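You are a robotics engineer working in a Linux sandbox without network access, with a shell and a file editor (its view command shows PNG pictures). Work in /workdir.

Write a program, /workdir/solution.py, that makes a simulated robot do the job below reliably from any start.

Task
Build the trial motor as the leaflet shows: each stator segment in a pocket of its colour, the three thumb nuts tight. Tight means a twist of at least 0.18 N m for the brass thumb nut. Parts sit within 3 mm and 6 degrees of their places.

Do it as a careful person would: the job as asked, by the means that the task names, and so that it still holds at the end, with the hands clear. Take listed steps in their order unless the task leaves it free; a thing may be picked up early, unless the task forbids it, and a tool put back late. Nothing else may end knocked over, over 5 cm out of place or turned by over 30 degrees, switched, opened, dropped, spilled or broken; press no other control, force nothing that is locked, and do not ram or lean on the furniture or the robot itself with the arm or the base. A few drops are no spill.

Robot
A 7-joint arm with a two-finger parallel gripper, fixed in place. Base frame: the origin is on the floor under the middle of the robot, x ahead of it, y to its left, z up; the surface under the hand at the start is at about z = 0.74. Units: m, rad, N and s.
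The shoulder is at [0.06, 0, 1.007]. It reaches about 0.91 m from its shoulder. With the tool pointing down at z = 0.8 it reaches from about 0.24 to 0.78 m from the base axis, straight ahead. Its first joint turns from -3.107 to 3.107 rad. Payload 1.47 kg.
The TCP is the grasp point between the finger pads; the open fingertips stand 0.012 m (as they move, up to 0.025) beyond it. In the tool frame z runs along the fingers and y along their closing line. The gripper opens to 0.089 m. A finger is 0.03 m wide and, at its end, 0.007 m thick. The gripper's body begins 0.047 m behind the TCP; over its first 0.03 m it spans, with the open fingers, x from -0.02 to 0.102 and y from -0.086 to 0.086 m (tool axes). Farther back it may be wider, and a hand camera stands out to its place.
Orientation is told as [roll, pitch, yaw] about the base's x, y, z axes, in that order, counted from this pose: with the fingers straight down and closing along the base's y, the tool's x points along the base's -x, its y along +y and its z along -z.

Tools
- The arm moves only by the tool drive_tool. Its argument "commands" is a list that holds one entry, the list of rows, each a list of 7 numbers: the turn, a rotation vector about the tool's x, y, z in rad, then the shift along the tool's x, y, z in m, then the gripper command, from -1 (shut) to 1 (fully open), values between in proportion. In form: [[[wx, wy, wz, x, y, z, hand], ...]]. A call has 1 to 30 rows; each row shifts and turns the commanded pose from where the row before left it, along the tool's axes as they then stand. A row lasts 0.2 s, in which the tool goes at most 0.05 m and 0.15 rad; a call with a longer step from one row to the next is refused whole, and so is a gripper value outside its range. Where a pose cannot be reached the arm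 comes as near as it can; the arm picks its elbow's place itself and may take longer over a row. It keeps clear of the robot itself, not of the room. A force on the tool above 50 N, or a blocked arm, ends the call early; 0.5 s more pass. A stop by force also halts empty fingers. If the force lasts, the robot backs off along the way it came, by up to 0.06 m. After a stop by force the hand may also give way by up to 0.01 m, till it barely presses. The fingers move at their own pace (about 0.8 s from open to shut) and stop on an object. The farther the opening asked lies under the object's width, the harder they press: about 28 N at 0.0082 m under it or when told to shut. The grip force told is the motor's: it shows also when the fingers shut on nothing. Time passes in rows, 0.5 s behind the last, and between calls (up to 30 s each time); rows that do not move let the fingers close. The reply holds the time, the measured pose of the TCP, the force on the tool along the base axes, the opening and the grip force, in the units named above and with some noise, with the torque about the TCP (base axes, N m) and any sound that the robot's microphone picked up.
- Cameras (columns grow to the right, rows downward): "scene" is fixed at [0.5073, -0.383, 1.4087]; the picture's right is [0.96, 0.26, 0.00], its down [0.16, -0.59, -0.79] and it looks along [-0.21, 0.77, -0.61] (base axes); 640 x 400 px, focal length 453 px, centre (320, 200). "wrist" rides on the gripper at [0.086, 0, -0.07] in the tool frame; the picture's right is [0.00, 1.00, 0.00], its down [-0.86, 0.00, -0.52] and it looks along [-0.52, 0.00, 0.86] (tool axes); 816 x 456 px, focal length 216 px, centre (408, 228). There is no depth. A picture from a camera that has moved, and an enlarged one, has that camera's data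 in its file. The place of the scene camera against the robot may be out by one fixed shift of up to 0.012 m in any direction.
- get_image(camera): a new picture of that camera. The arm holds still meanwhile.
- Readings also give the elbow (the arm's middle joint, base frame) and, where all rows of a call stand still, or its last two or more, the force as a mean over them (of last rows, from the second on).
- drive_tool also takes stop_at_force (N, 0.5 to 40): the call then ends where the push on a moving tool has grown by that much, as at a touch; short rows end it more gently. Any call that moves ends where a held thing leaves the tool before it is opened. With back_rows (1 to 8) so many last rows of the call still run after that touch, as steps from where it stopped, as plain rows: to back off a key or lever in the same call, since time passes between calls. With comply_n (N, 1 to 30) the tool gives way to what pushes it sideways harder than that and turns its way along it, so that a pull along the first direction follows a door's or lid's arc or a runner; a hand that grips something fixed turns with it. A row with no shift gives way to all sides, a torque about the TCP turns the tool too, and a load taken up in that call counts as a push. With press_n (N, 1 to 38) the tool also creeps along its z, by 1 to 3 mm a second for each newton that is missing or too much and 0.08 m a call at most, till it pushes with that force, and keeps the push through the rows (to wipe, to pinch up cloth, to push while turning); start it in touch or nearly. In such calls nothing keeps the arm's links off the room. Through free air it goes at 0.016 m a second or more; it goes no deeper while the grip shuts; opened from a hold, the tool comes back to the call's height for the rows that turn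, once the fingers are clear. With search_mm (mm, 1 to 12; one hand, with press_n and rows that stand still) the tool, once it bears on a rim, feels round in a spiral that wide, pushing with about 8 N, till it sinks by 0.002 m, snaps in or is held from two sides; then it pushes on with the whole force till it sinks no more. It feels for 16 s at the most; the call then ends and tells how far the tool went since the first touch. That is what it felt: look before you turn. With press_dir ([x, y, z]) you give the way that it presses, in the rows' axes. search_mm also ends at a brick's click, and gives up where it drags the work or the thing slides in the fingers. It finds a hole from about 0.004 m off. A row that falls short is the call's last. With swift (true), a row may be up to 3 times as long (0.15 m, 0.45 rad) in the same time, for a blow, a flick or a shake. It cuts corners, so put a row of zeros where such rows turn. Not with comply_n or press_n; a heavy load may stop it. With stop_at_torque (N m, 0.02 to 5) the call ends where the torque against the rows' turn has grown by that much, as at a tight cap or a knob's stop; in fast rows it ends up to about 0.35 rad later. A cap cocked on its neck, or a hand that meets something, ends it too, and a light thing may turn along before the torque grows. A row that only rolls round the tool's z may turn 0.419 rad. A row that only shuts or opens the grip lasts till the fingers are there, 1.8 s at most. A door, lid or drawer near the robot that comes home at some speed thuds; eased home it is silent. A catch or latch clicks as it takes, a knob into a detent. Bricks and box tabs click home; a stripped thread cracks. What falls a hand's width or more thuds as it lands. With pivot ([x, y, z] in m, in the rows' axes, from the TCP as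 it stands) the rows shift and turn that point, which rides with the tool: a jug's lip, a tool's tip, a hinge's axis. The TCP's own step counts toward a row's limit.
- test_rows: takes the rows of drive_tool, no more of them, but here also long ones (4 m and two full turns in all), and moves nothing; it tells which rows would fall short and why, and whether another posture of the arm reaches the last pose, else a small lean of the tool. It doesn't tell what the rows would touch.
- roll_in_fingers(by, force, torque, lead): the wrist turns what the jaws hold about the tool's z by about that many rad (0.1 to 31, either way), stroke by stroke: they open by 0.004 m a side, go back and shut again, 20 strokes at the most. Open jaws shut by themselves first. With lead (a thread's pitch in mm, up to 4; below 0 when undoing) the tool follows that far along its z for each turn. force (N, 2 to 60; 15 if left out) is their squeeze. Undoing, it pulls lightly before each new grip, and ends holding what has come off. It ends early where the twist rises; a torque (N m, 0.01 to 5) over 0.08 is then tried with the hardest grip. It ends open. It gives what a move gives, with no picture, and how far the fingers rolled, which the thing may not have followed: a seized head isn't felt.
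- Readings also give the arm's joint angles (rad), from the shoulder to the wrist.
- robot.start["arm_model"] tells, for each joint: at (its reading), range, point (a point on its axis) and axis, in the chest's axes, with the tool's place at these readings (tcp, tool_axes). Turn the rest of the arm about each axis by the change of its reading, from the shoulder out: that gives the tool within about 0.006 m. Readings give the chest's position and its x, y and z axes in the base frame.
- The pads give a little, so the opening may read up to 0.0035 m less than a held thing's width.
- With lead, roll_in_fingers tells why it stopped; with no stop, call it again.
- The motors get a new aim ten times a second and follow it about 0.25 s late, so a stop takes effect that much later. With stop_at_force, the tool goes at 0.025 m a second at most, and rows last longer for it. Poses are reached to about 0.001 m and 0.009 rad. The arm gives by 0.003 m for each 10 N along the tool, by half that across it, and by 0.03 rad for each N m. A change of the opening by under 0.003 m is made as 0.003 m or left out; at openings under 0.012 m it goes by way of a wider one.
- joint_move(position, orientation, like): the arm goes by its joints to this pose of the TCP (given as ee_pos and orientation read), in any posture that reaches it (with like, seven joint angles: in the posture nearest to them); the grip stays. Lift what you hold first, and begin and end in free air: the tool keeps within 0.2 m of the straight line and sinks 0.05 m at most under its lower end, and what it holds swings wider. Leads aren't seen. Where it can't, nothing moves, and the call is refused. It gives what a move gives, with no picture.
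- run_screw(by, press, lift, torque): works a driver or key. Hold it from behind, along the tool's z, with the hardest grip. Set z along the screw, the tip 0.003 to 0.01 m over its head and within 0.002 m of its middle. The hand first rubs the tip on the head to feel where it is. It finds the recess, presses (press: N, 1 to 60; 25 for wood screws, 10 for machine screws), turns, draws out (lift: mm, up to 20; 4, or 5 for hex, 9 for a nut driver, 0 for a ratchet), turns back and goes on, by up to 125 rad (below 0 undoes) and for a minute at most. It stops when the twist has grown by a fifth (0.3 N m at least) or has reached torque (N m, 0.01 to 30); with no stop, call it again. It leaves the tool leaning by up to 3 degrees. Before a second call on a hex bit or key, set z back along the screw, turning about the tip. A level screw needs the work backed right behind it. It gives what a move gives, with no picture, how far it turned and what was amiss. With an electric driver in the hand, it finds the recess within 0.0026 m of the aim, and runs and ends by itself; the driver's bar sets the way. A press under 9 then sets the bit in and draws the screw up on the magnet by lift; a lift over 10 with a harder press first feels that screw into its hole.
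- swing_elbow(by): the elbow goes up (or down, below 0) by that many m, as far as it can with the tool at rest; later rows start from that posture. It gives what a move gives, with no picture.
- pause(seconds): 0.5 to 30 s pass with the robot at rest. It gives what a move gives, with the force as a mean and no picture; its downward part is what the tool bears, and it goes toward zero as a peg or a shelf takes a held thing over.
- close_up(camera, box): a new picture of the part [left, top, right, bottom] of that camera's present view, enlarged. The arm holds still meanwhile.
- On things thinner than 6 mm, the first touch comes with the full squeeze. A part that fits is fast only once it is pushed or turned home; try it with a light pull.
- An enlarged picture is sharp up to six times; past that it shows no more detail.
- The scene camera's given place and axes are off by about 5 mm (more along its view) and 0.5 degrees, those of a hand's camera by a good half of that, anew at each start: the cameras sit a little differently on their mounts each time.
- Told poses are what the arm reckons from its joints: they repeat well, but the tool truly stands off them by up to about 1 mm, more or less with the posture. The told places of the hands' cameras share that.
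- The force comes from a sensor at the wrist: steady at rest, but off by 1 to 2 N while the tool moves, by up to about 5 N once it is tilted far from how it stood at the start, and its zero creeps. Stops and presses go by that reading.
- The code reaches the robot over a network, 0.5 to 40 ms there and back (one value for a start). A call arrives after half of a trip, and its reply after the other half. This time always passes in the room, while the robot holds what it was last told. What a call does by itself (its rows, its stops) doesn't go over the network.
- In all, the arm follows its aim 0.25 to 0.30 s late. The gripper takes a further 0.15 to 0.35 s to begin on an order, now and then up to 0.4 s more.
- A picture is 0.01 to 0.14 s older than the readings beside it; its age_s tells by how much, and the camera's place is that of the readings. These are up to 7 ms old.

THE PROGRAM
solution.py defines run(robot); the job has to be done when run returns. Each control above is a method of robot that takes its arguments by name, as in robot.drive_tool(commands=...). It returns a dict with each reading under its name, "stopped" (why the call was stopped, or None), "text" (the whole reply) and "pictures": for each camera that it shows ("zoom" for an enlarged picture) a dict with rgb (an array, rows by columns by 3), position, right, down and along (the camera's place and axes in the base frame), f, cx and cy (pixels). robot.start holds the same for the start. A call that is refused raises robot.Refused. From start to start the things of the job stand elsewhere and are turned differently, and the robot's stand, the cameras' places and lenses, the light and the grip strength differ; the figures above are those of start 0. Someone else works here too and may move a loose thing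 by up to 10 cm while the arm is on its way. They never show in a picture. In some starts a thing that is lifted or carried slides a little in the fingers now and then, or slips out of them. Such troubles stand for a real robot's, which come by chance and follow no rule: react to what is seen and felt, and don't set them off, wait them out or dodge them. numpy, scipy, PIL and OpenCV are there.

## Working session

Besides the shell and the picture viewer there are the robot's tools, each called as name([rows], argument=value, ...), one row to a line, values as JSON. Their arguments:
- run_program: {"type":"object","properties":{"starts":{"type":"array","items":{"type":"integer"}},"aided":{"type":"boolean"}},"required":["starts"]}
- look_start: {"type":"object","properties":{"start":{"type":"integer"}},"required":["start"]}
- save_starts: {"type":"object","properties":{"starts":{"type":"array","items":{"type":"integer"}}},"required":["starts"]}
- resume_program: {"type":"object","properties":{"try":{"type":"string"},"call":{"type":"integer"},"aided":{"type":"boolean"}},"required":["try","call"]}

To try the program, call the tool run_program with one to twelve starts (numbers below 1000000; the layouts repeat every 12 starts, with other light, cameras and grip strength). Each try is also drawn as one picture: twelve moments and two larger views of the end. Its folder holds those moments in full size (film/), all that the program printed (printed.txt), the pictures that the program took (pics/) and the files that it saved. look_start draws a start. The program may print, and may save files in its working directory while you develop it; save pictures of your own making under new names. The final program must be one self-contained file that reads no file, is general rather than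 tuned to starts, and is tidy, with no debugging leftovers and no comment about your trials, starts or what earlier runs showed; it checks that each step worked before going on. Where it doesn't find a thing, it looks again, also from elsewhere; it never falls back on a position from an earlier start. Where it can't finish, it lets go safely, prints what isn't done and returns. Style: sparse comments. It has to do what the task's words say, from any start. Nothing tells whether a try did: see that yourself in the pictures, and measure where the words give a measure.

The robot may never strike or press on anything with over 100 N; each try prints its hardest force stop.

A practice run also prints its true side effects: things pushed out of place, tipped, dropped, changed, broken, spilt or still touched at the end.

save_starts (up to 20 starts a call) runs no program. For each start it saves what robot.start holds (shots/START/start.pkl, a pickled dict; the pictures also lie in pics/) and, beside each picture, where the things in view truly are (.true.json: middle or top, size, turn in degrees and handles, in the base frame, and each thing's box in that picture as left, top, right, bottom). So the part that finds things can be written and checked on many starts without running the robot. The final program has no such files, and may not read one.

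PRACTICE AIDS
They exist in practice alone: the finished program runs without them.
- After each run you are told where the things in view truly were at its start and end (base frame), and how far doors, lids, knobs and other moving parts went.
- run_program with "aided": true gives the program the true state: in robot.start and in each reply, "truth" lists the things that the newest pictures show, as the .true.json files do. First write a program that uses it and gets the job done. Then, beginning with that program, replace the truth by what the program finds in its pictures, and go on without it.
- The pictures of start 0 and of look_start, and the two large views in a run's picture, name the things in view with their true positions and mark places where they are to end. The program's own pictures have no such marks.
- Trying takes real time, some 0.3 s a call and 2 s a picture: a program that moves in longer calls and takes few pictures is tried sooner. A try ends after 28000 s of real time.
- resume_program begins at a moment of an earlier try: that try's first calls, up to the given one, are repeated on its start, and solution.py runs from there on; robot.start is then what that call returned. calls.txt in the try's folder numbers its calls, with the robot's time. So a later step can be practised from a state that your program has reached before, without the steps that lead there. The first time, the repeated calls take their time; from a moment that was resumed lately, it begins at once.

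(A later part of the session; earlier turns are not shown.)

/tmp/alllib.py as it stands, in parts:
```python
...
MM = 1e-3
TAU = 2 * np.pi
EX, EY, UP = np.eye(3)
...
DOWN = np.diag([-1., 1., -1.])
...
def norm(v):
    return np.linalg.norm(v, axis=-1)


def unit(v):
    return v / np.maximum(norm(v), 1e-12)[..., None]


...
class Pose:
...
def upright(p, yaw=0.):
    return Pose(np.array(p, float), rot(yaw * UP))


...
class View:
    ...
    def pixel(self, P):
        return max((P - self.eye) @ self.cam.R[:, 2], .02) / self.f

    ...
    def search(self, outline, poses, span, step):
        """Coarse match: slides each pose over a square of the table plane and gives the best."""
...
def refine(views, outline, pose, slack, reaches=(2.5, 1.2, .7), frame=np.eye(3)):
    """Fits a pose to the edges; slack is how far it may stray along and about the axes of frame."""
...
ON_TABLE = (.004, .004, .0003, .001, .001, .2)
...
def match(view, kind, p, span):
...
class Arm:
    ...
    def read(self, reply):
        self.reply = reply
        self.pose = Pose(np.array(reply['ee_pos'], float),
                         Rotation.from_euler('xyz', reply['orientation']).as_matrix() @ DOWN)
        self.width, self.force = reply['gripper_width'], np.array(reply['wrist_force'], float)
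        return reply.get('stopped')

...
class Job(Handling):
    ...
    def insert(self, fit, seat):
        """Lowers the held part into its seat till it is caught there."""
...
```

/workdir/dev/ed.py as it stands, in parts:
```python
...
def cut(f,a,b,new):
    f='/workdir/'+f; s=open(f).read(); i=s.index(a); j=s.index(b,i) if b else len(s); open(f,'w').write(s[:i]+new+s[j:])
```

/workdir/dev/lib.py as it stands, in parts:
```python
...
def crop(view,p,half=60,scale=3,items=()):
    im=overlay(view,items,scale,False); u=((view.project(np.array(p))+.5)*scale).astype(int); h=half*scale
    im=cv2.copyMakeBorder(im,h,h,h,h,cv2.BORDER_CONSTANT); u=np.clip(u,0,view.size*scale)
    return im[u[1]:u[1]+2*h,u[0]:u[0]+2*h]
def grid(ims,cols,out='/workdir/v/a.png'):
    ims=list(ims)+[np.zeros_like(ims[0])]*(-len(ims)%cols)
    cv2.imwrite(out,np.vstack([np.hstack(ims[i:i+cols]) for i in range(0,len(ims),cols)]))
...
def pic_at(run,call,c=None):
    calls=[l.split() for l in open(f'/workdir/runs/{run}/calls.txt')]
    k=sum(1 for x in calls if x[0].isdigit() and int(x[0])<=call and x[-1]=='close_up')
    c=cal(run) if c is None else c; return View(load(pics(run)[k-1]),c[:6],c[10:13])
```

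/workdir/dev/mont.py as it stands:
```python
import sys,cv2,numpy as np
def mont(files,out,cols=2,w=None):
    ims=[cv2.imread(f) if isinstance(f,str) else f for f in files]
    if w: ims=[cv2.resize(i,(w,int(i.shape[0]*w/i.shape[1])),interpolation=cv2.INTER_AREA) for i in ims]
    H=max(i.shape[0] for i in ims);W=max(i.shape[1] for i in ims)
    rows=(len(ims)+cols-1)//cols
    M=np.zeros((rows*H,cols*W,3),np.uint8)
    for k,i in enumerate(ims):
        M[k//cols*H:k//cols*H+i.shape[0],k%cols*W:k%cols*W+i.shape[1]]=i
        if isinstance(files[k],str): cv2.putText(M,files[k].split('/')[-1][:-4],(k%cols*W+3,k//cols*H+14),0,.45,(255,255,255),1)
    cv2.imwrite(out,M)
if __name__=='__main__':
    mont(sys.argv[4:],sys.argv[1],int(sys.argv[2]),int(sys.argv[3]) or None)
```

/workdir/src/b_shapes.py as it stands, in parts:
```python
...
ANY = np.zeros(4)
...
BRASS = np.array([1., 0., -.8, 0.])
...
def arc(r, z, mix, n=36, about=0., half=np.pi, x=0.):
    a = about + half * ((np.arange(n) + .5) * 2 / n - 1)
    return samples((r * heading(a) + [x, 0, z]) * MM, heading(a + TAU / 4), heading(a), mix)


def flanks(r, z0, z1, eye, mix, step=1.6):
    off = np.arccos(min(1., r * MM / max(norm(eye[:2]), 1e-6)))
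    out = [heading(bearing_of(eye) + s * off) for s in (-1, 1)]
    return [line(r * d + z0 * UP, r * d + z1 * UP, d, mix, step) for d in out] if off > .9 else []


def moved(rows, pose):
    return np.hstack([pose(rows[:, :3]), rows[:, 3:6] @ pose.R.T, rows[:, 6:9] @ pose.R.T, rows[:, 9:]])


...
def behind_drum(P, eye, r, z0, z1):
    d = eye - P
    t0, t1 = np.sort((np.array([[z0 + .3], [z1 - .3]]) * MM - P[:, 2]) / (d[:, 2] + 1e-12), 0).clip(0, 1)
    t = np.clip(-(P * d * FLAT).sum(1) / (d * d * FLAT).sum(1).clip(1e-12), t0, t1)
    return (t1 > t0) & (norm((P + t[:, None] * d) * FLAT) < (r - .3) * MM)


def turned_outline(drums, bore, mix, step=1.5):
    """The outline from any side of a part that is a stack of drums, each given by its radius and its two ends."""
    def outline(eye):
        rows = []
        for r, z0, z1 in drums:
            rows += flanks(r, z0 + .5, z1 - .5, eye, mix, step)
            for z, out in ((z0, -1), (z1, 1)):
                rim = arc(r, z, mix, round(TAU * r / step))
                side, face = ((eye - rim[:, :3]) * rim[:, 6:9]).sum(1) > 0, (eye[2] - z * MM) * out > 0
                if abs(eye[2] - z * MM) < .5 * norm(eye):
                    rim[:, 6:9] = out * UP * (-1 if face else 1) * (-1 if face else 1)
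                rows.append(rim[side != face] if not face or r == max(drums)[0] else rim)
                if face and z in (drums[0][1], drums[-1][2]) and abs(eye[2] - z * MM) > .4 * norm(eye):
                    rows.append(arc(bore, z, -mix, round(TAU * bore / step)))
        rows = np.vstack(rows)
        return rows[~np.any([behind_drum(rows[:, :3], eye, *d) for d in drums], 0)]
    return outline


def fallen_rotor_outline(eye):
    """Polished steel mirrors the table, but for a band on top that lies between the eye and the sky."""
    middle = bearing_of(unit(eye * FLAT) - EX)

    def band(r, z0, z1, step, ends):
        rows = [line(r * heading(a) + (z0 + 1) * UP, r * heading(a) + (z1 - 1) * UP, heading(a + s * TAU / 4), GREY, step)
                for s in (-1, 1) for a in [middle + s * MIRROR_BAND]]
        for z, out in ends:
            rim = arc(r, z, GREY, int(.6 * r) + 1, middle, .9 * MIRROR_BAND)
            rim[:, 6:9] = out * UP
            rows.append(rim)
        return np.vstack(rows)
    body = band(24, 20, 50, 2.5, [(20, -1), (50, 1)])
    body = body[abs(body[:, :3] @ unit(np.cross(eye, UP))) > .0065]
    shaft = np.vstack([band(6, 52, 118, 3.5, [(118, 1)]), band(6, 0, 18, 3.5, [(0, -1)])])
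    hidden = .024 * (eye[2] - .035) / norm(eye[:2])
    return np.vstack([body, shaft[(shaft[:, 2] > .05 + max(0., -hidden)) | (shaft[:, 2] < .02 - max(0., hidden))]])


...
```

```bash
cd /workdir; cat dev/log.py dev/lib.py dev/build.sh dev/resume.sh dev/ev.sh dev/ed.py dev/t9.py; ls runs; nproc; free -g
```

```text
# ---- dev logging
import time as _time
np.set_printoptions(suppress=True,precision=1,linewidth=200)
_NAMES={'bearing':'bearing','red':'red st','yellow':'yellow st','blue':'blue st','rotor':'magnet','ring':'terminal','spacer':'spacer','shield':'shield','nut':'nut'}
_LOG=open('log.txt','w'); _TR=open('trace.txt','w')
def _p(*a): print(*a,file=_LOG,flush=True)
class _R:
    def __init__(s,r): s.r=r; s.start=r.start; s.Refused=r.Refused; s.n=0; s.truth=[]; s.t=0
    def __getattr__(s,k):
        f=getattr(s.r,k)
        def g(**a):
            d=f(**a); s.n+=1; s.t=d.get('t',s.t)
            if k=='close_up': s.truth=d.get('truth',[])
            st=d.get('stopped')
            if k!='close_up' and 'ee_pos' in d: print('#%d %.1f %s'%(s.n,s.t,k[:5]),len(a.get('commands',[[]])[0]),np.array(d['ee_pos'])*1e3,np.degrees(d['orientation']),'F',np.array(d['wrist_force']),'T',np.array(d['ft_torque'])*100,'w%.1f g%.0f'%(d['gripper_width']*1e3,d['gripper_force']),'q',' '.join('%.2f'%x for x in d['joint angles']),(st or '')[:200],file=_TR,flush=True)
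            if st and 'changed by as much' not in st: _p('   !! #%d'%s.n,k,st[:110])
            for l in d['text'].split('\n'):
                if any(w in l.lower() for w in ('sound','heard','short','thud','click','crack')): _p('   ~~ #%d'%s.n,l[:150])
            if k=='joint_move': _p('   joint_move #%d'%s.n,np.round(d['joint angles'],1))
            if k=='roll_in_fingers': _p('   roll',d.get('fingers rolled'),d.get('strokes'),np.array(d['ee_pos'])*1e3)
            return d
        return g
def _true(job,name,p):
    c=[t for t in job.robot.truth if _NAMES.get(name.split()[-1],'?') in t['name']]
    if not c: return ''
    t=min(c,key=lambda t:norm(np.array(t['centre'])-p)); e=(np.array(t['centre'])-p)*1e3
    return 'true-est %s yaw %s tilt %s'%(e,t['yaw'],t['tilt']) if norm(e)<60 else ''
def _mid(kind,pose): return pose((kind.body.min(0)+kind.body.max(0))/2)
def _wrap(cls,name,after):
    f=getattr(cls,name)
    def g(s,*a,**k):
        t=_time.process_time(); before=s.load.held if s.load else None
        try: r=f(s,*a,**k)
        except Trouble as e: _p('#%d t%.0f %s RAISES %s'%(s.robot.n,s.robot.t,name,e),s.arm.pose.p*1e3,'w%.1f'%(s.arm.width*1e3)); raise
        m=after(s,r,before,*a)
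        if m is not None: _p('#%d t%.0f %s'%(s.robot.n,s.robot.t,name),m)
        return r
    setattr(cls,name,g)
def _ix(p): return FALLEN[p.kind.name].index(p.kind) if p.kind in FALLEN.get(p.kind.name,()) else -1
def _pl(s,p): return '%s%d(%d,%d)'%(p.kind.name[:3]+('/%d/'%_ix(p) if p.kind.rest else ''),p.score*100,p.pose.p[0]*1e3,p.pose.p[1]*1e3)
def _q(s): return np.round(s.arm.reply['joint angles'],1)[[2,4,6]]
_wrap(Bench,'measure_housing',lambda s,r,b:'mount %s H %s %.1f studs %.1f plate %.1f %s CAL=%s'%(s.mount*1e3,s.housing.p*1e3,np.degrees(s.housing.yaw),np.degrees(s.studs.yaw),np.degrees(s.plate.yaw),''.join(c[0] for c in s.colours),np.round(np.r_[s.mount,s.housing.p,s.housing.yaw,s.gain],5).tolist()))
_wrap(Bench,'touch',lambda s,r,b,p,a:'%.1f expected %.1f'%(r*1e3,p[2]*1e3))
_wrap(Bench,'take_stock',lambda s,r,b,v:'%d '%len(s.loose)+' '.join(_pl(s,p) for p in s.loose+s.stands)+(' leaflet %s'%(s.leaflet.p*1e3) if s.leaflet else ' NO LEAFLET'))
_wrap(Bench,'notice',lambda s,r,b,*a:' '.join(_pl(s,p) for p in r)+' | %d'%len(s.loose))
_wrap(Handling,'approach',lambda s,r,b,*a:'%s lean %.2f tw %.1f cost %.1f open %.0f suits %d rights %s %s'%(_pl(s,r[0]),(r[0].pose@r[1].pose).tilt,s.arm.polar(r[0].pose@r[1].pose)[5],r[1].cost,r[1].opening*1e3,r[1].suits,r[1].rights,_true(s,r[0].kind.name,_mid(r[0].kind,r[0].pose))))
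_wrap(Handling,'take',lambda s,r,b,*a:'w%.1f F%s q%s'%(s.arm.width*1e3,s.arm.force,_q(s)))
_wrap(Handling,'put_down',lambda s,r,b:_pl(s,s.loose[-1])+' q%s'%_q(s))
_SC=[]
_refine=refine
def refine(*a,**k):
    r=_refine(*a,**k); _SC.append(r[0]); return r
def _sc(n=2):
    r=' '.join('%.2f'%x for x in _SC[-n:]); return r
def _clr(cls,name):
    f=getattr(cls,name)
    def g(*a): _SC.clear(); return f(*a)
    setattr(cls,name,g)
_clr(Handling,'measure_load'); _clr(Job,'inspect')
_wrap(Handling,'measure_load',lambda s,r,b:'%s %s d%s r%s w%.1f %s'%('SLID' if r else '',_sc(),(s.load.held.p-b.p)*1e3,np.degrees(rotvec(s.load.held.R@b.R.T)),s.arm.width*1e3,_true(s,s.load.kind.name,_mid(s.load.kind,s.arm.pose@s.load.held))))
_wrap(Job,'foot',lambda s,r,b:'%.1f F%s'%(r*1e3,s.arm.force))
_wrap(Job,'push',lambda s,r,b,g,l:'left %.1f w%.1f'%((s.arm.pose.p[2]-g[2])*1e3,s.arm.width*1e3))
_wrap(Job,'press',lambda s,r,b,*a:'proud %.1f'%(r*1e3))
_wrap(Job,'turn',lambda s,r,b,*a:'%.1f'%r)
_wrap(Job,'inspect',lambda s,r,b,f,seat:'%s %.2f high %s %s'%(f.kind,max(_SC),r and '%.1f'%(r*1e3),_true(s,f.kind,_mid(KINDS[f.kind],seat))))
_wrap(Bench,'find_stray',lambda s,r,b,n:'none' if r is None else '%s size %s %s'%(r.pose.p*1e3,np.ptp(r.kind.body,axis=0)*1e3,_true(s,n,_mid(r.kind,r.pose))))
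import json as _json
def _P(p): return None if p is None else np.r_[p.p,rotvec(p.R)].round(6).tolist()
def _U(v): return None if v is None else Pose(np.array(v[:3]),rot(v[3:]))
def _dump(s):
    L=lambda ps:[(p.kind.name,_ix(p),_P(p.pose)) for p in ps]
    d=dict(mount=s.mount.tolist(),gain=np.array(s.gain).tolist(),table=float(s.table),poses=[_P(x) for x in (s.housing,s.plate,s.studs,s.leaflet)],pockets=[_P(x) for x in s.pockets],colours=s.colours,loose=L(s.loose),stands=L(s.stands),built=L(s.built),top=np.round(s.known_top,3).tolist(),lie=list(s.may_lie),asked=float(s.arm.asked))
    open('states.txt','a').write('%d %s\n'%(s.robot.n,_json.dumps(d)))
def _restore(s):
    d=STATE; L=lambda ps:[Part(KINDS[n] if i<0 else FALLEN[n][i],_U(v)) for n,i,v in ps]
    s.mount,s.gain,s.table=np.array(d['mount']),np.array(d['gain']),d['table']; s.housing,s.plate,s.studs,s.leaflet=map(_U,d['poses'])
    s.pockets=[_U(x) for x in d['pockets']]; s.colours=d['colours']; s.loose,s.stands,s.built=L(d['loose']),L(d['stands']),L(d['built'])
    s.known_top=[np.array(x) for x in d['top']]; s.may_lie=set(d['lie']); s.arm.asked=d['asked']; s.remember_fixture()
_mp=Job.mount_part
def _mount(s,fit):
    _dump(s); _p('#%d ---- %s'%(s.robot.n,fit.kind))
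    if len(s.built)>=STOP_AFTER: raise SystemExit
    return _mp(s,fit)
Job.mount_part=_mount
STATE=None; STOP_AFTER=99; FIRST=0
_run=run
def run(robot):
    t=_time.process_time()
    r=_R(robot); r.n=FIRST
    if STATE:
        r.start['pictures']['wrist']={'f':215.6,'cx':408.,'cy':228.}; Job.explore=_restore
    try: _run(r)
    except SystemExit: pass
    finally: _p('cpu %.0f'%(_time.process_time()-t))
import glob, json, pickle, sys, time
SRC=''.join(open(f).read() for f in sorted(glob.glob('/workdir/src/[a-z]_*.py')))
open('/tmp/alllib.py','w').write(SRC)
exec(compile(SRC,'/tmp/alllib.py','exec'))
np.set_printoptions(suppress=True,precision=2,linewidth=170)
def load(f):
    d=json.load(open(f[:-4]+'.json')); d={k:(np.array(v) if isinstance(v,list) else v) for k,v in d.items()}
    d['rgb']=cv2.imread(f)[...,::-1].copy(); return d
def overlay(view,items,scale=1,label=True):
    im=cv2.resize(np.clip(view.img[...,2::-1],0,255).astype(np.uint8),None,fx=scale,fy=scale,interpolation=cv2.INTER_CUBIC)
    for it in items:
        outline,pose,text=(it.kind.outline,it.pose,'%s %.2f'%(it.kind.name,it.score)) if isinstance(it,Part) else it
        rows,P,uv,n=view.place(outline,pose)
        for u,s in zip((uv+.5)*scale-.5,view.shows(P)):
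            if abs(u).max()<9999: cv2.circle(im,(int(round(u[0])),int(round(u[1]))),0 if scale<2 else 1,(255,255,0) if s else (255,0,255),-1)
        u=view.project(pose.p)*scale
        if label and abs(u).max()<9999: cv2.putText(im,text,(int(u[0])-20,int(u[1])+25),0,.42,(255,255,255),1)
    return im
from mont import mont
def truth(s): return json.load(open(f'/workdir/shots/{s%12}/pics/000_scene.true.json'))['things']
CAL0=np.load('/workdir/dev/cal_0.npy')
def views_of(run,cal=CAL0): return {int(f.split('/')[-1][:3]):View(load(f),cal[:6],cal[10:13]) for f in sorted(glob.glob(f'/workdir/runs/{run}/pics/*zoom.png'))}
def circle(views,pose,c,r,z,mix=ANY,about=0,half=np.pi,side=None,reaches=(1.5,1,.6,.4),fix=None):
    x=np.array([c[0],c[1],z,r],float)
    for reach in reaches:
        def ol(eye,x=x):
            ab,hf=(about,half) if side is None else (bearing_of(side*(eye-np.r_[x[:2],0]*MM)),1.5)
            rows=arc(x[3],x[2],mix,60,ab,hf); rows[:,:2]+=x[:2]*MM; return rows
        E=[(v,e) for v in views for e in [v.edges(ol,pose,reach*MM)] if e and len(e[0])>3]
        D=[unit((e[0]-np.r_[x[:2],0]*MM)*FLAT) for v,e in E]
        def f(y): return np.concatenate([((e[1]-v.project(pose((d*y[3]+y[:3])*MM)))*e[2]).sum(1) for (v,e),d in zip(E,D)]+[(y-x)*(.05 if fix is None else np.array(fix)*100+.05)])
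        s=least_squares(f,x,loss='cauchy',f_scale=.5); x=s.x
    return 'r_c %.2f ang %.2f z %.2f r %.2f  inl %d/%d'%(norm(x[:2]),np.degrees(bearing_of(x)),x[2],x[3],(abs(s.fun)<.8).sum(),60*len(views))
import re
def cal(run):
    return np.array(json.loads(re.search(r'CAL=(\[.*\])',open(f'/workdir/runs/{run}/log.txt').read()).group(1)))
def sweep_views(run,n=8,first=0):
    c=cal(run); fs=sorted(glob.glob(f'/workdir/runs/{run}/pics/*zoom.png'),key=lambda f:int(f.split('/')[-1].split('_')[0]))[first:first+n]
    return [View(load(f),c[:6],c[10:13]) for f in fs]
def crop(view,p,half=60,scale=3,items=()):
    im=overlay(view,items,scale,False); u=((view.project(np.array(p))+.5)*scale).astype(int); h=half*scale
    im=cv2.copyMakeBorder(im,h,h,h,h,cv2.BORDER_CONSTANT); u=np.clip(u,0,view.size*scale)
    return im[u[1]:u[1]+2*h,u[0]:u[0]+2*h]
def grid(ims,cols,out='/workdir/v/a.png'):
    ims=list(ims)+[np.zeros_like(ims[0])]*(-len(ims)%cols)
    cv2.imwrite(out,np.vstack([np.hstack(ims[i:i+cols]) for i in range(0,len(ims),cols)]))
def pics(run): return sorted(glob.glob(f'/workdir/runs/{run}/pics/*zoom.png'),key=lambda f:int(f.split('/')[-1].split('_')[0]))
def pic_at(run,call,c=None):
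    calls=[l.split() for l in open(f'/workdir/runs/{run}/calls.txt')]
    k=sum(1 for x in calls if x[0].isdigit() and int(x[0])<=call and x[-1]=='close_up')
    c=cal(run) if c is None else c; return View(load(pics(run)[k-1]),c[:6],c[10:13])
#!/bin/bash
# usage: build.sh [extra.py ...]
cd /workdir
cat src/[a-z]_*.py "$@" > solution.py
python3 -m py_compile solution.py && wc -l solution.py
#!/bin/bash
# usage: resume.sh run call [stop_after] [extra.py]: builds a solution that carries on from the state saved at that call
cd /workdir
echo "STATE=_json.loads('''$(grep "^$2 " runs/$1/states.txt | tail -1 | cut -d' ' -f2-)'''); FIRST=$2; STOP_AFTER=${3:-99}" > /tmp/state.py
dev/build.sh dev/log.py /tmp/state.py $4
#!/bin/bash
# usage: ev.sh run pattern before after [max]
grep -n -E -B$3 -A$4 -- "$2" /workdir/runs/$1/log.txt | grep -v ' notice  |' | sed -E 's/^[0-9]+[-:]//; s/; the commanded pose is now the measured one//; s/drive_tool stopped in //; s/ rights \(\)//; s/true-est/te/; s/ +/ /g' | cut -c1-175 | head -${5:-70}
def sub(f,a,b):
    f='/workdir/'+f; s=open(f).read(); assert s.count(a)==1,(f,a,s.count(a)); open(f,'w').write(s.replace(a,b))
def cut(f,a,b,new):
    f='/workdir/'+f; s=open(f).read(); i=s.index(a); j=s.index(b,i) if b else len(s); open(f,'w').write(s[:i]+new+s[j:])
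from lib import *
ims=[]
vs=[(pic_at('023_start11',582),[.718,.066,.74]),(pic_at('023_start11',568),[.795,-.006,.74]),(pic_at('023_start11',542),[.79,-.005,.74])]
vs+=[(pic_at('023_start11',c),[.348,.565,.74]) for c in (618,)]
for v,p in vs:
    p=np.array(p); im=crop(v,p+.008*UP,int(.022/v.pixel(p)),8); ims.append(cv2.resize(im,(300,300)))
for c in (589,593):
    v=pic_at('023_start11',c); ims.append(cv2.resize(overlay(v,[])[100:350,283:533],(300,300)))
v=pic_at('023_start11',544); p=np.array([.551,.082,.74]); ims.append(cv2.resize(crop(v,p+.008*UP,int(.022/v.pixel(p)),8),(300,300)))
v=pic_at('023_start11',542); ims.append(cv2.resize(crop(v,p+.008*UP,int(.022/v.pixel(p)),8),(300,300)))
grid(ims,4)
for r in (6,6.5,7,7.5,8):
  for zc in (6,7,8,9):
    ol=turned_outline([(13.2,0,15.6-zc),(r,15.6-zc,15.6)],3.35,BRASS)
    def ol2(e):
        x=ol(e); x[norm(x[:,:2])<.009,9:]=0; return x
    out=[]
    for v,p in vs:
        s,pose=v.search(ol2,[upright(p)],.006,.001); out.append(refine([v],ol2,pose,ON_TABLE)[0])
    print(r,zc,np.array(out))
002_start10
003_start10
004_start10
005_start0
007_start13
007_start14
007_start16
007_start17
007_start18
007_start19
007_start20
007_start21
008_start0
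009_start0
010_start0
011_start0
012_start0
013_start0
014_start0
015_start0
016_start0
017_start3
017_start9
018_start1
018_start10
018_start2
018_start4
018_start7
018_start8
019_start1
020_start8
021_start0
021_start1
021_start11
021_start5
021_start6
021_start8
022_start1
023_start0
023_start11
023_start3
023_start5
023_start6
023_start8
2
               total        used        free      shared  buff/cache   available
Mem:               3           0           3           0           0           3
Swap:              0           0           0
```

```bash
cd /workdir; mkdir -p dev/old/src4 && cp src/*.py dev/old/src4/; cd dev; cat > /tmp/e.py <<'EOF'
import sys; sys.path.insert(0,'/workdir/dev')
from ed import *
cut('src/b_shapes.py','def turned_outline','def fallen_rotor_outline','''def turned_outline(drums, bore, mix, step=1.5):
    """The outline from any side of a part that is a stack of drums, each given by its radius and its two ends."""
    def outline(eye):
        rows = []
        for r, z0, z1 in drums:
            rows += flanks(r, z0 + .5, z1 - .5, eye, mix, step)
            for z, out in ((z0, -1), (z1, 1)):
                rim = arc(r, z, mix, round(TAU * r / step))
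                side, face = ((eye - rim[:, :3]) * rim[:, 6:9]).sum(1) > 0, (eye[2] - z * MM) * out
                rim[:, 8] = out
                rim[side & (face > 0), 9:] = ANY
                rows.append(rim[side | (face > 0)])
                if face > .4 * norm(eye):
                    rows.append(arc(bore, z - .4 * out, ANY, round(TAU * bore / step)))
        rows = np.vstack(rows)
        P = rows[:, :3]
        rows[np.any([behind_drum(P, 2 * P - eye, *d) for d in drums], 0), 9:] = ANY
        return rows[~np.any([behind_drum(P, eye, *d) for d in drums], 0)]
    return outline


''')
EOF
python3 /tmp/e.py
cat > t9.py <<'EOF'
from lib import *
vs=[('inv',pic_at('023_start11',582),[.718,.066,.74]),('inv',pic_at('023_start11',568),[.795,-.006,.74]),('inv',pic_at('023_start11',542),[.79,-.005,.74]),('inv',pic_at('023_start11',618),[.348,.565,.74])]
vs+=[('up',pic_at('023_start11',c),[.551,.082,.74]) for c in (544,542)]
for run in ('023_start0','023_start3','023_start5','023_start8'):
    for l in open(f'/workdir/runs/{run}/log.txt'):
        m=re.match(r'#(\d+) t\d+ approach nut\d+\((-?\d+),(-?\d+)\)',l)
        if m: vs.append(('up',pic_at(run,int(m[1])),[int(m[2])*MM,int(m[3])*MM,.74]))
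ol=turned_outline([(7.8,0,6),(13.2,6,15.6)],3.35,BRASS)
rest=Pose(.0156*UP,DOWN)
inv=lambda e:moved(ol(rest.inv()(e)),rest)
ims=[]
for n,v,p in vs:
    out=[];p=np.array(p)
    for o in (nut_outline,ol,inv):
        s,pose=v.search(o,[upright(p)],.008,.0015); s2,pose=refine([v],o,pose,ON_TABLE); out.append((s,s2,pose,o))
    print(n,'px %.2f slant %.2f'%(v.pixel(p)*1e3,norm(unit(p-v.eye)[:2])),' | '.join('%.2f %.2f'%x[:2] for x in out))
    if len(ims)<16:
        for x in out[1:]: ims.append(cv2.resize(crop(v,p+.008*UP,int(.022/v.pixel(p)),6,[(x[3],x[2],'')]),(240,240),interpolation=cv2.INTER_AREA))
grid(ims,4)
EOF
python3 t9.py
cd ..; cat runs/023*/log.txt | awk '/----/{k=$3} /measure_load/{s=($4=="SLID")?$6:$4; a[k]=a[k]" "s} END{for(k in a)print k,a[k]}'
```

```text
inv px 0.43 slant 0.47 0.78 0.78 | 0.83 0.74 | 0.69 0.88
inv px 0.47 slant 0.26 0.90 0.78 | 0.86 0.63 | 0.66 0.81
inv px 0.86 slant 0.33 0.85 0.78 | 0.87 0.75 | 0.75 0.83
inv px 0.43 slant 0.48 0.80 0.76 | 0.88 0.70 | 0.72 0.87
up px 0.44 slant 0.49 0.96 0.74 | 0.90 0.93 | 0.56 0.27
up px 0.69 slant 0.55 0.91 0.76 | 0.87 0.94 | 0.60 0.36
up px 0.45 slant 0.50 0.98 0.74 | 0.96 0.88 | 0.60 0.26
up px 0.45 slant 0.50 0.98 0.74 | 0.94 0.85 | 0.61 0.23
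up px 0.45 slant 0.49 0.95 0.74 | 0.91 0.87 | 0.59 0.29
up px 0.46 slant 0.47 0.96 0.54 | 0.90 0.89 | 0.57 0.23
up px 0.46 slant 0.47 0.98 0.74 | 0.93 0.77 | 0.59 0.26
up px 0.45 slant 0.47 0.96 0.74 | 0.92 0.88 | 0.57 0.27
up px 0.46 slant 0.47 0.95 0.74 | 0.89 0.85 | 0.55 0.20
up px 0.45 slant 0.48 0.97 0.74 | 0.91 0.92 | 0.59 0.22
up px 0.45 slant 0.48 0.98 0.74 | 0.95 0.86 | 0.65 0.34
up px 0.49 slant 0.15 0.95 0.74 | 0.92 0.80 | 0.50 0.26
up px 0.45 slant 0.49 0.97 0.74 | 0.92 0.93 | 0.59 0.24
up px 0.44 slant 0.48 0.95 0.74 | 0.89 0.95 | 0.55 0.27
up px 0.46 slant 0.49 0.97 0.74 | 0.94 0.90 | 0.62 0.31
up px 0.46 slant 0.49 0.97 0.74 | 0.94 0.93 | 0.62 0.28
up px 0.46 slant 0.50 0.99 0.74 | 0.94 0.80 | 0.63 0.16
rotor  1.00 0.94 0.97 0.60 1.00 1.00
spacer  0.98 0.98 1.00 1.00 0.98 1.00 0.89 1.00 0.96 0.94 0.98 0.90 0.90 0.95 0.98
nut  0.78 0.77 0.73 0.80 0.68 0.11 0.31 0.33 0.35 0.24 0.21 0.22 0.26 0.20 0.28 0.36 0.33 0.41 0.34 0.38 0.29 0.34 0.31 0.31 0.35 0.20 0.33 0.28 0.30 0.33 0.17 0.33 0.33 0.40 0.29 0.33 0.33 0.33 0.37 0.31 0.26 0.17 0.30 0.18 0.20 0.38 0.38 0.36 0.36 0.40 0.74 0.70 0.72 0.73 0.72 0.72 0.72 0.61 0.59 0.71 0.63 0.71 0.66 0.74
red  0.80 0.70 0.63 0.80 0.77 0.78 0.66 0.67 0.77 0.78 0.78 0.79 0.78 0.79 0.67 0.79 0.74 0.49 0.75
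yellow  0.82 0.78 0.82 0.77 0.67 0.83 0.62 0.67 0.70 0.77 0.75 0.83 0.77 0.78 0.79 0.65 0.82 0.76 0.81
ring  0.94 0.95 0.91 0.94 0.94
shield  0.65 0.88 0.77 0.81 0.83
bearing  0.96 0.96 0.95 0.95 0.96 0.95 0.95 0.95 0.95 0.95 0.96
blue  0.79 0.79 0.81 0.65 0.84 0.76 0.73 0.72 0.77 0.81 0.68 0.82 0.80 0.87 0.69 0.81 0.85 0.83
```

View /workdir/v/a.png

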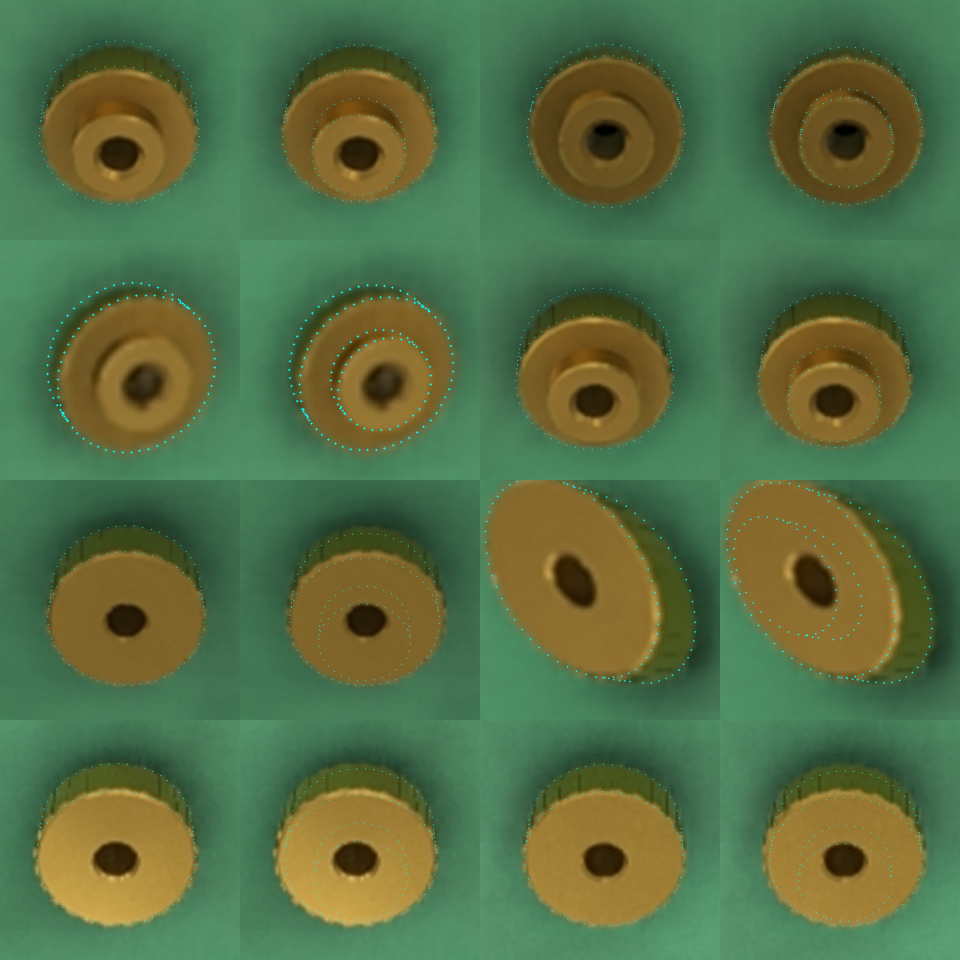

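```bash
cd /workdir/dev; cat > t10.py <<'EOF'
from lib import *
inv_v=[(pic_at('023_start11',582),[.718,.066,.74]),(pic_at('023_start11',568),[.795,-.006,.74]),(pic_at('023_start11',542),[.79,-.005,.74]),(pic_at('023_start11',618),[.348,.565,.74])]
up_v=[];hand_v=[];stud=[]
for run in ('023_start0','023_start3','023_start5','023_start8'):
    for l in open(f'/workdir/runs/{run}/log.txt'):
        m=re.match(r'#(\d+) t\d+ approach nut\d+\((-?\d+),(-?\d+)\)',l)
        if m: up_v.append((pic_at(run,int(m[1])),[int(m[2])*MM,int(m[3])*MM,.74]))
rest=Pose(.0156*UP,DOWN)
def sc(vs,o):
    out=[]
    for v,p in vs:
        s,pose=v.search(o,[upright(p)],.003,.001); out.append(refine([v],o,pose,ON_TABLE)[0])
    return np.array(out)
for bore in (2.9,3.1,3.35):
  for R,zc,rc in ((13.2,6,7.8),(13.0,6,7.8),(13.2,6.6,7.8),(13.0,6.6,7.8),(13.0,7.2,7.8),(13.0,6.6,8.0)):
    ol=turned_outline([(rc,0,zc),(R,zc,15.6)],bore,BRASS)
    inv=lambda e:moved(ol(rest.inv()(e)),rest)
    a,b,c,d=sc(up_v,ol),sc(inv_v,inv),sc(inv_v,ol),sc(up_v[::3],inv)
    print(bore,R,zc,rc,'up %.2f min %.2f | inv %.2f min %.2f | up on inv max %.2f | inv on up max %.2f'%(a.mean(),a.min(),b.mean(),b.min(),c.max(),d.max()))
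EOF
python3 t10.py; grep -h -i '"name": *"[^"]*nut' -A12 ../shots/0/pics/000_scene.true.json | tr -d ' \n' | cut -c1-400
```

```text
2.9 13.2 6 7.8 up 0.87 min 0.74 | inv 0.73 min 0.34 | up on inv max 0.78 | inv on up max 0.32
2.9 13.0 6 7.8 up 0.53 min 0.27 | inv 0.68 min 0.48 | up on inv max 0.78 | inv on up max 0.28
2.9 13.2 6.6 7.8 up 0.86 min 0.44 | inv 0.76 min 0.65 | up on inv max 0.87 | inv on up max 0.32
2.9 13.0 6.6 7.8 up 0.50 min 0.25 | inv 0.63 min 0.48 | up on inv max 0.93 | inv on up max 0.29
2.9 13.0 7.2 7.8 up 0.47 min 0.23 | inv 0.59 min 0.42 | up on inv max 0.94 | inv on up max 0.26
2.9 13.0 6.6 8.0 up 0.50 min 0.25 | inv 0.59 min 0.48 | up on inv max 0.93 | inv on up max 0.28
3.1 13.2 6 7.8 up 0.87 min 0.74 | inv 0.73 min 0.34 | up on inv max 0.78 | inv on up max 0.32
3.1 13.0 6 7.8 up 0.53 min 0.27 | inv 0.68 min 0.48 | up on inv max 0.78 | inv on up max 0.28
3.1 13.2 6.6 7.8 up 0.86 min 0.44 | inv 0.76 min 0.65 | up on inv max 0.87 | inv on up max 0.32
3.1 13.0 6.6 7.8 up 0.50 min 0.25 | inv 0.63 min 0.48 | up on inv max 0.93 | inv on up max 0.29
3.1 13.0 7.2 7.8 up 0.47 min 0.23 | inv 0.59 min 0.42 | up on inv max 0.94 | inv on up max 0.26
3.1 13.0 6.6 8.0 up 0.50 min 0.25 | inv 0.59 min 0.48 | up on inv max 0.93 | inv on up max 0.28
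3.35 13.2 6 7.8 up 0.87 min 0.74 | inv 0.73 min 0.34 | up on inv max 0.78 | inv on up max 0.32
3.35 13.0 6 7.8 up 0.53 min 0.27 | inv 0.68 min 0.48 | up on inv max 0.78 | inv on up max 0.28
3.35 13.2 6.6 7.8 up 0.86 min 0.44 | inv 0.76 min 0.65 | up on inv max 0.87 | inv on up max 0.32
3.35 13.0 6.6 7.8 up 0.50 min 0.25 | inv 0.63 min 0.48 | up on inv max 0.93 | inv on up max 0.29
3.35 13.0 7.2 7.8 up 0.47 min 0.23 | inv 0.59 min 0.42 | up on inv max 0.94 | inv on up max 0.26
3.35 13.0 6.6 8.0 up 0.50 min 0.25 | inv 0.59 min 0.48 | up on inv max 0.93 | inv on up max 0.28
```

```bash
cd /workdir/dev; cat > /tmp/e.py <<'EOF'
import sys; sys.path.insert(0,'/workdir/dev')
from ed import *
cut('src/b_shapes.py','def turned_outline','def fallen_rotor_outline','''def turned_outline(drums, bore, mix, step=1.5):
    """The outline from any side of a part that is a stack of drums, each given by its radius and its two ends."""
    def outline(eye):
        rows = []
        for r, z0, z1 in drums:
            rows += flanks(r, z0 + .5, z1 - .5, eye, mix, step)
            for z, out in ((z0, -1), (z1, 1)):
                rim = arc(r, z, mix, round(TAU * r / step))
                side, face = ((eye - rim[:, :3]) * rim[:, 6:9]).sum(1) > 0, (eye[2] - z * MM) * out > 0
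                rim[:, 8] = out
                rim[side & face, 9:] = ANY
                rows.append(rim[side | face])
        rows = np.vstack(rows)
        P = rows[:, :3]
        rows[np.any([behind_drum(P, 2 * P - eye, *d) for d in drums], 0), 9:] = ANY
        holes = [arc(bore, z - DEPTH * out, -mix, 14) for z, out in ((drums[0][1], -1), (drums[-1][2], 1))
                 if (eye[2] - z * MM) * out > .4 * norm(eye)]
        return np.vstack([rows[~np.any([behind_drum(P, eye, *d) for d in drums], 0)]] + holes)
    return outline


''')
EOF
python3 /tmp/e.py
python3 - <<'EOF'
s=open('/workdir/dev/t10.py').read()
s=s.replace("for bore in (2.9,3.1,3.35):","import lib\nfor bore,lib.DEPTH in ((2.9,.4),(3.1,.4),(3.35,.4),(2.9,1),(3.1,1),(3.35,1)):").replace("((13.2,6,7.8),(13.0,6,7.8),(13.2,6.6,7.8),(13.0,6.6,7.8),(13.0,7.2,7.8),(13.0,6.6,8.0))","((13.2,6,7.8),(13.4,6,7.8),(13.4,6,8.1))").replace("print(bore,","print(bore,lib.DEPTH,")
open('/workdir/dev/t10.py','w').write(s)
EOF
python3 t10.py
```

```text
2.9 0.4 13.2 6 7.8 up 0.82 min 0.57 | inv 0.78 min 0.61 | up on inv max 0.69 | inv on up max 0.30
2.9 0.4 13.4 6 7.8 up 0.87 min 0.84 | inv 0.81 min 0.79 | up on inv max 0.67 | inv on up max 0.34
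2.9 0.4 13.4 6 8.1 up 0.87 min 0.84 | inv 0.76 min 0.70 | up on inv max 0.67 | inv on up max 0.33
3.1 0.4 13.2 6 7.8 up 0.88 min 0.75 | inv 0.75 min 0.44 | up on inv max 0.68 | inv on up max 0.36
3.1 0.4 13.4 6 7.8 up 0.93 min 0.88 | inv 0.82 min 0.80 | up on inv max 0.67 | inv on up max 0.38
3.1 0.4 13.4 6 8.1 up 0.93 min 0.88 | inv 0.76 min 0.72 | up on inv max 0.67 | inv on up max 0.37
3.35 0.4 13.2 6 7.8 up 0.89 min 0.82 | inv 0.70 min 0.27 | up on inv max 0.69 | inv on up max 0.35
3.35 0.4 13.4 6 7.8 up 0.94 min 0.87 | inv 0.82 min 0.81 | up on inv max 0.68 | inv on up max 0.37
3.35 0.4 13.4 6 8.1 up 0.94 min 0.87 | inv 0.77 min 0.74 | up on inv max 0.68 | inv on up max 0.37
2.9 1 13.2 6 7.8 up 0.79 min 0.61 | inv 0.77 min 0.63 | up on inv max 0.68 | inv on up max 0.30
2.9 1 13.4 6 7.8 up 0.86 min 0.83 | inv 0.80 min 0.78 | up on inv max 0.67 | inv on up max 0.31
2.9 1 13.4 6 8.1 up 0.86 min 0.83 | inv 0.74 min 0.69 | up on inv max 0.67 | inv on up max 0.33
3.1 1 13.2 6 7.8 up 0.82 min 0.54 | inv 0.83 min 0.76 | up on inv max 0.68 | inv on up max 0.35
3.1 1 13.4 6 7.8 up 0.89 min 0.85 | inv 0.83 min 0.82 | up on inv max 0.67 | inv on up max 0.37
3.1 1 13.4 6 8.1 up 0.89 min 0.85 | inv 0.78 min 0.72 | up on inv max 0.67 | inv on up max 0.37
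3.35 1 13.2 6 7.8 up 0.86 min 0.66 | inv 0.81 min 0.62 | up on inv max 0.69 | inv on up max 0.36
3.35 1 13.4 6 7.8 up 0.92 min 0.86 | inv 0.83 min 0.82 | up on inv max 0.68 | inv on up max 0.39
3.35 1 13.4 6 8.1 up 0.92 min 0.86 | inv 0.78 min 0.74 | up on inv max 0.68 | inv on up max 0.39
```

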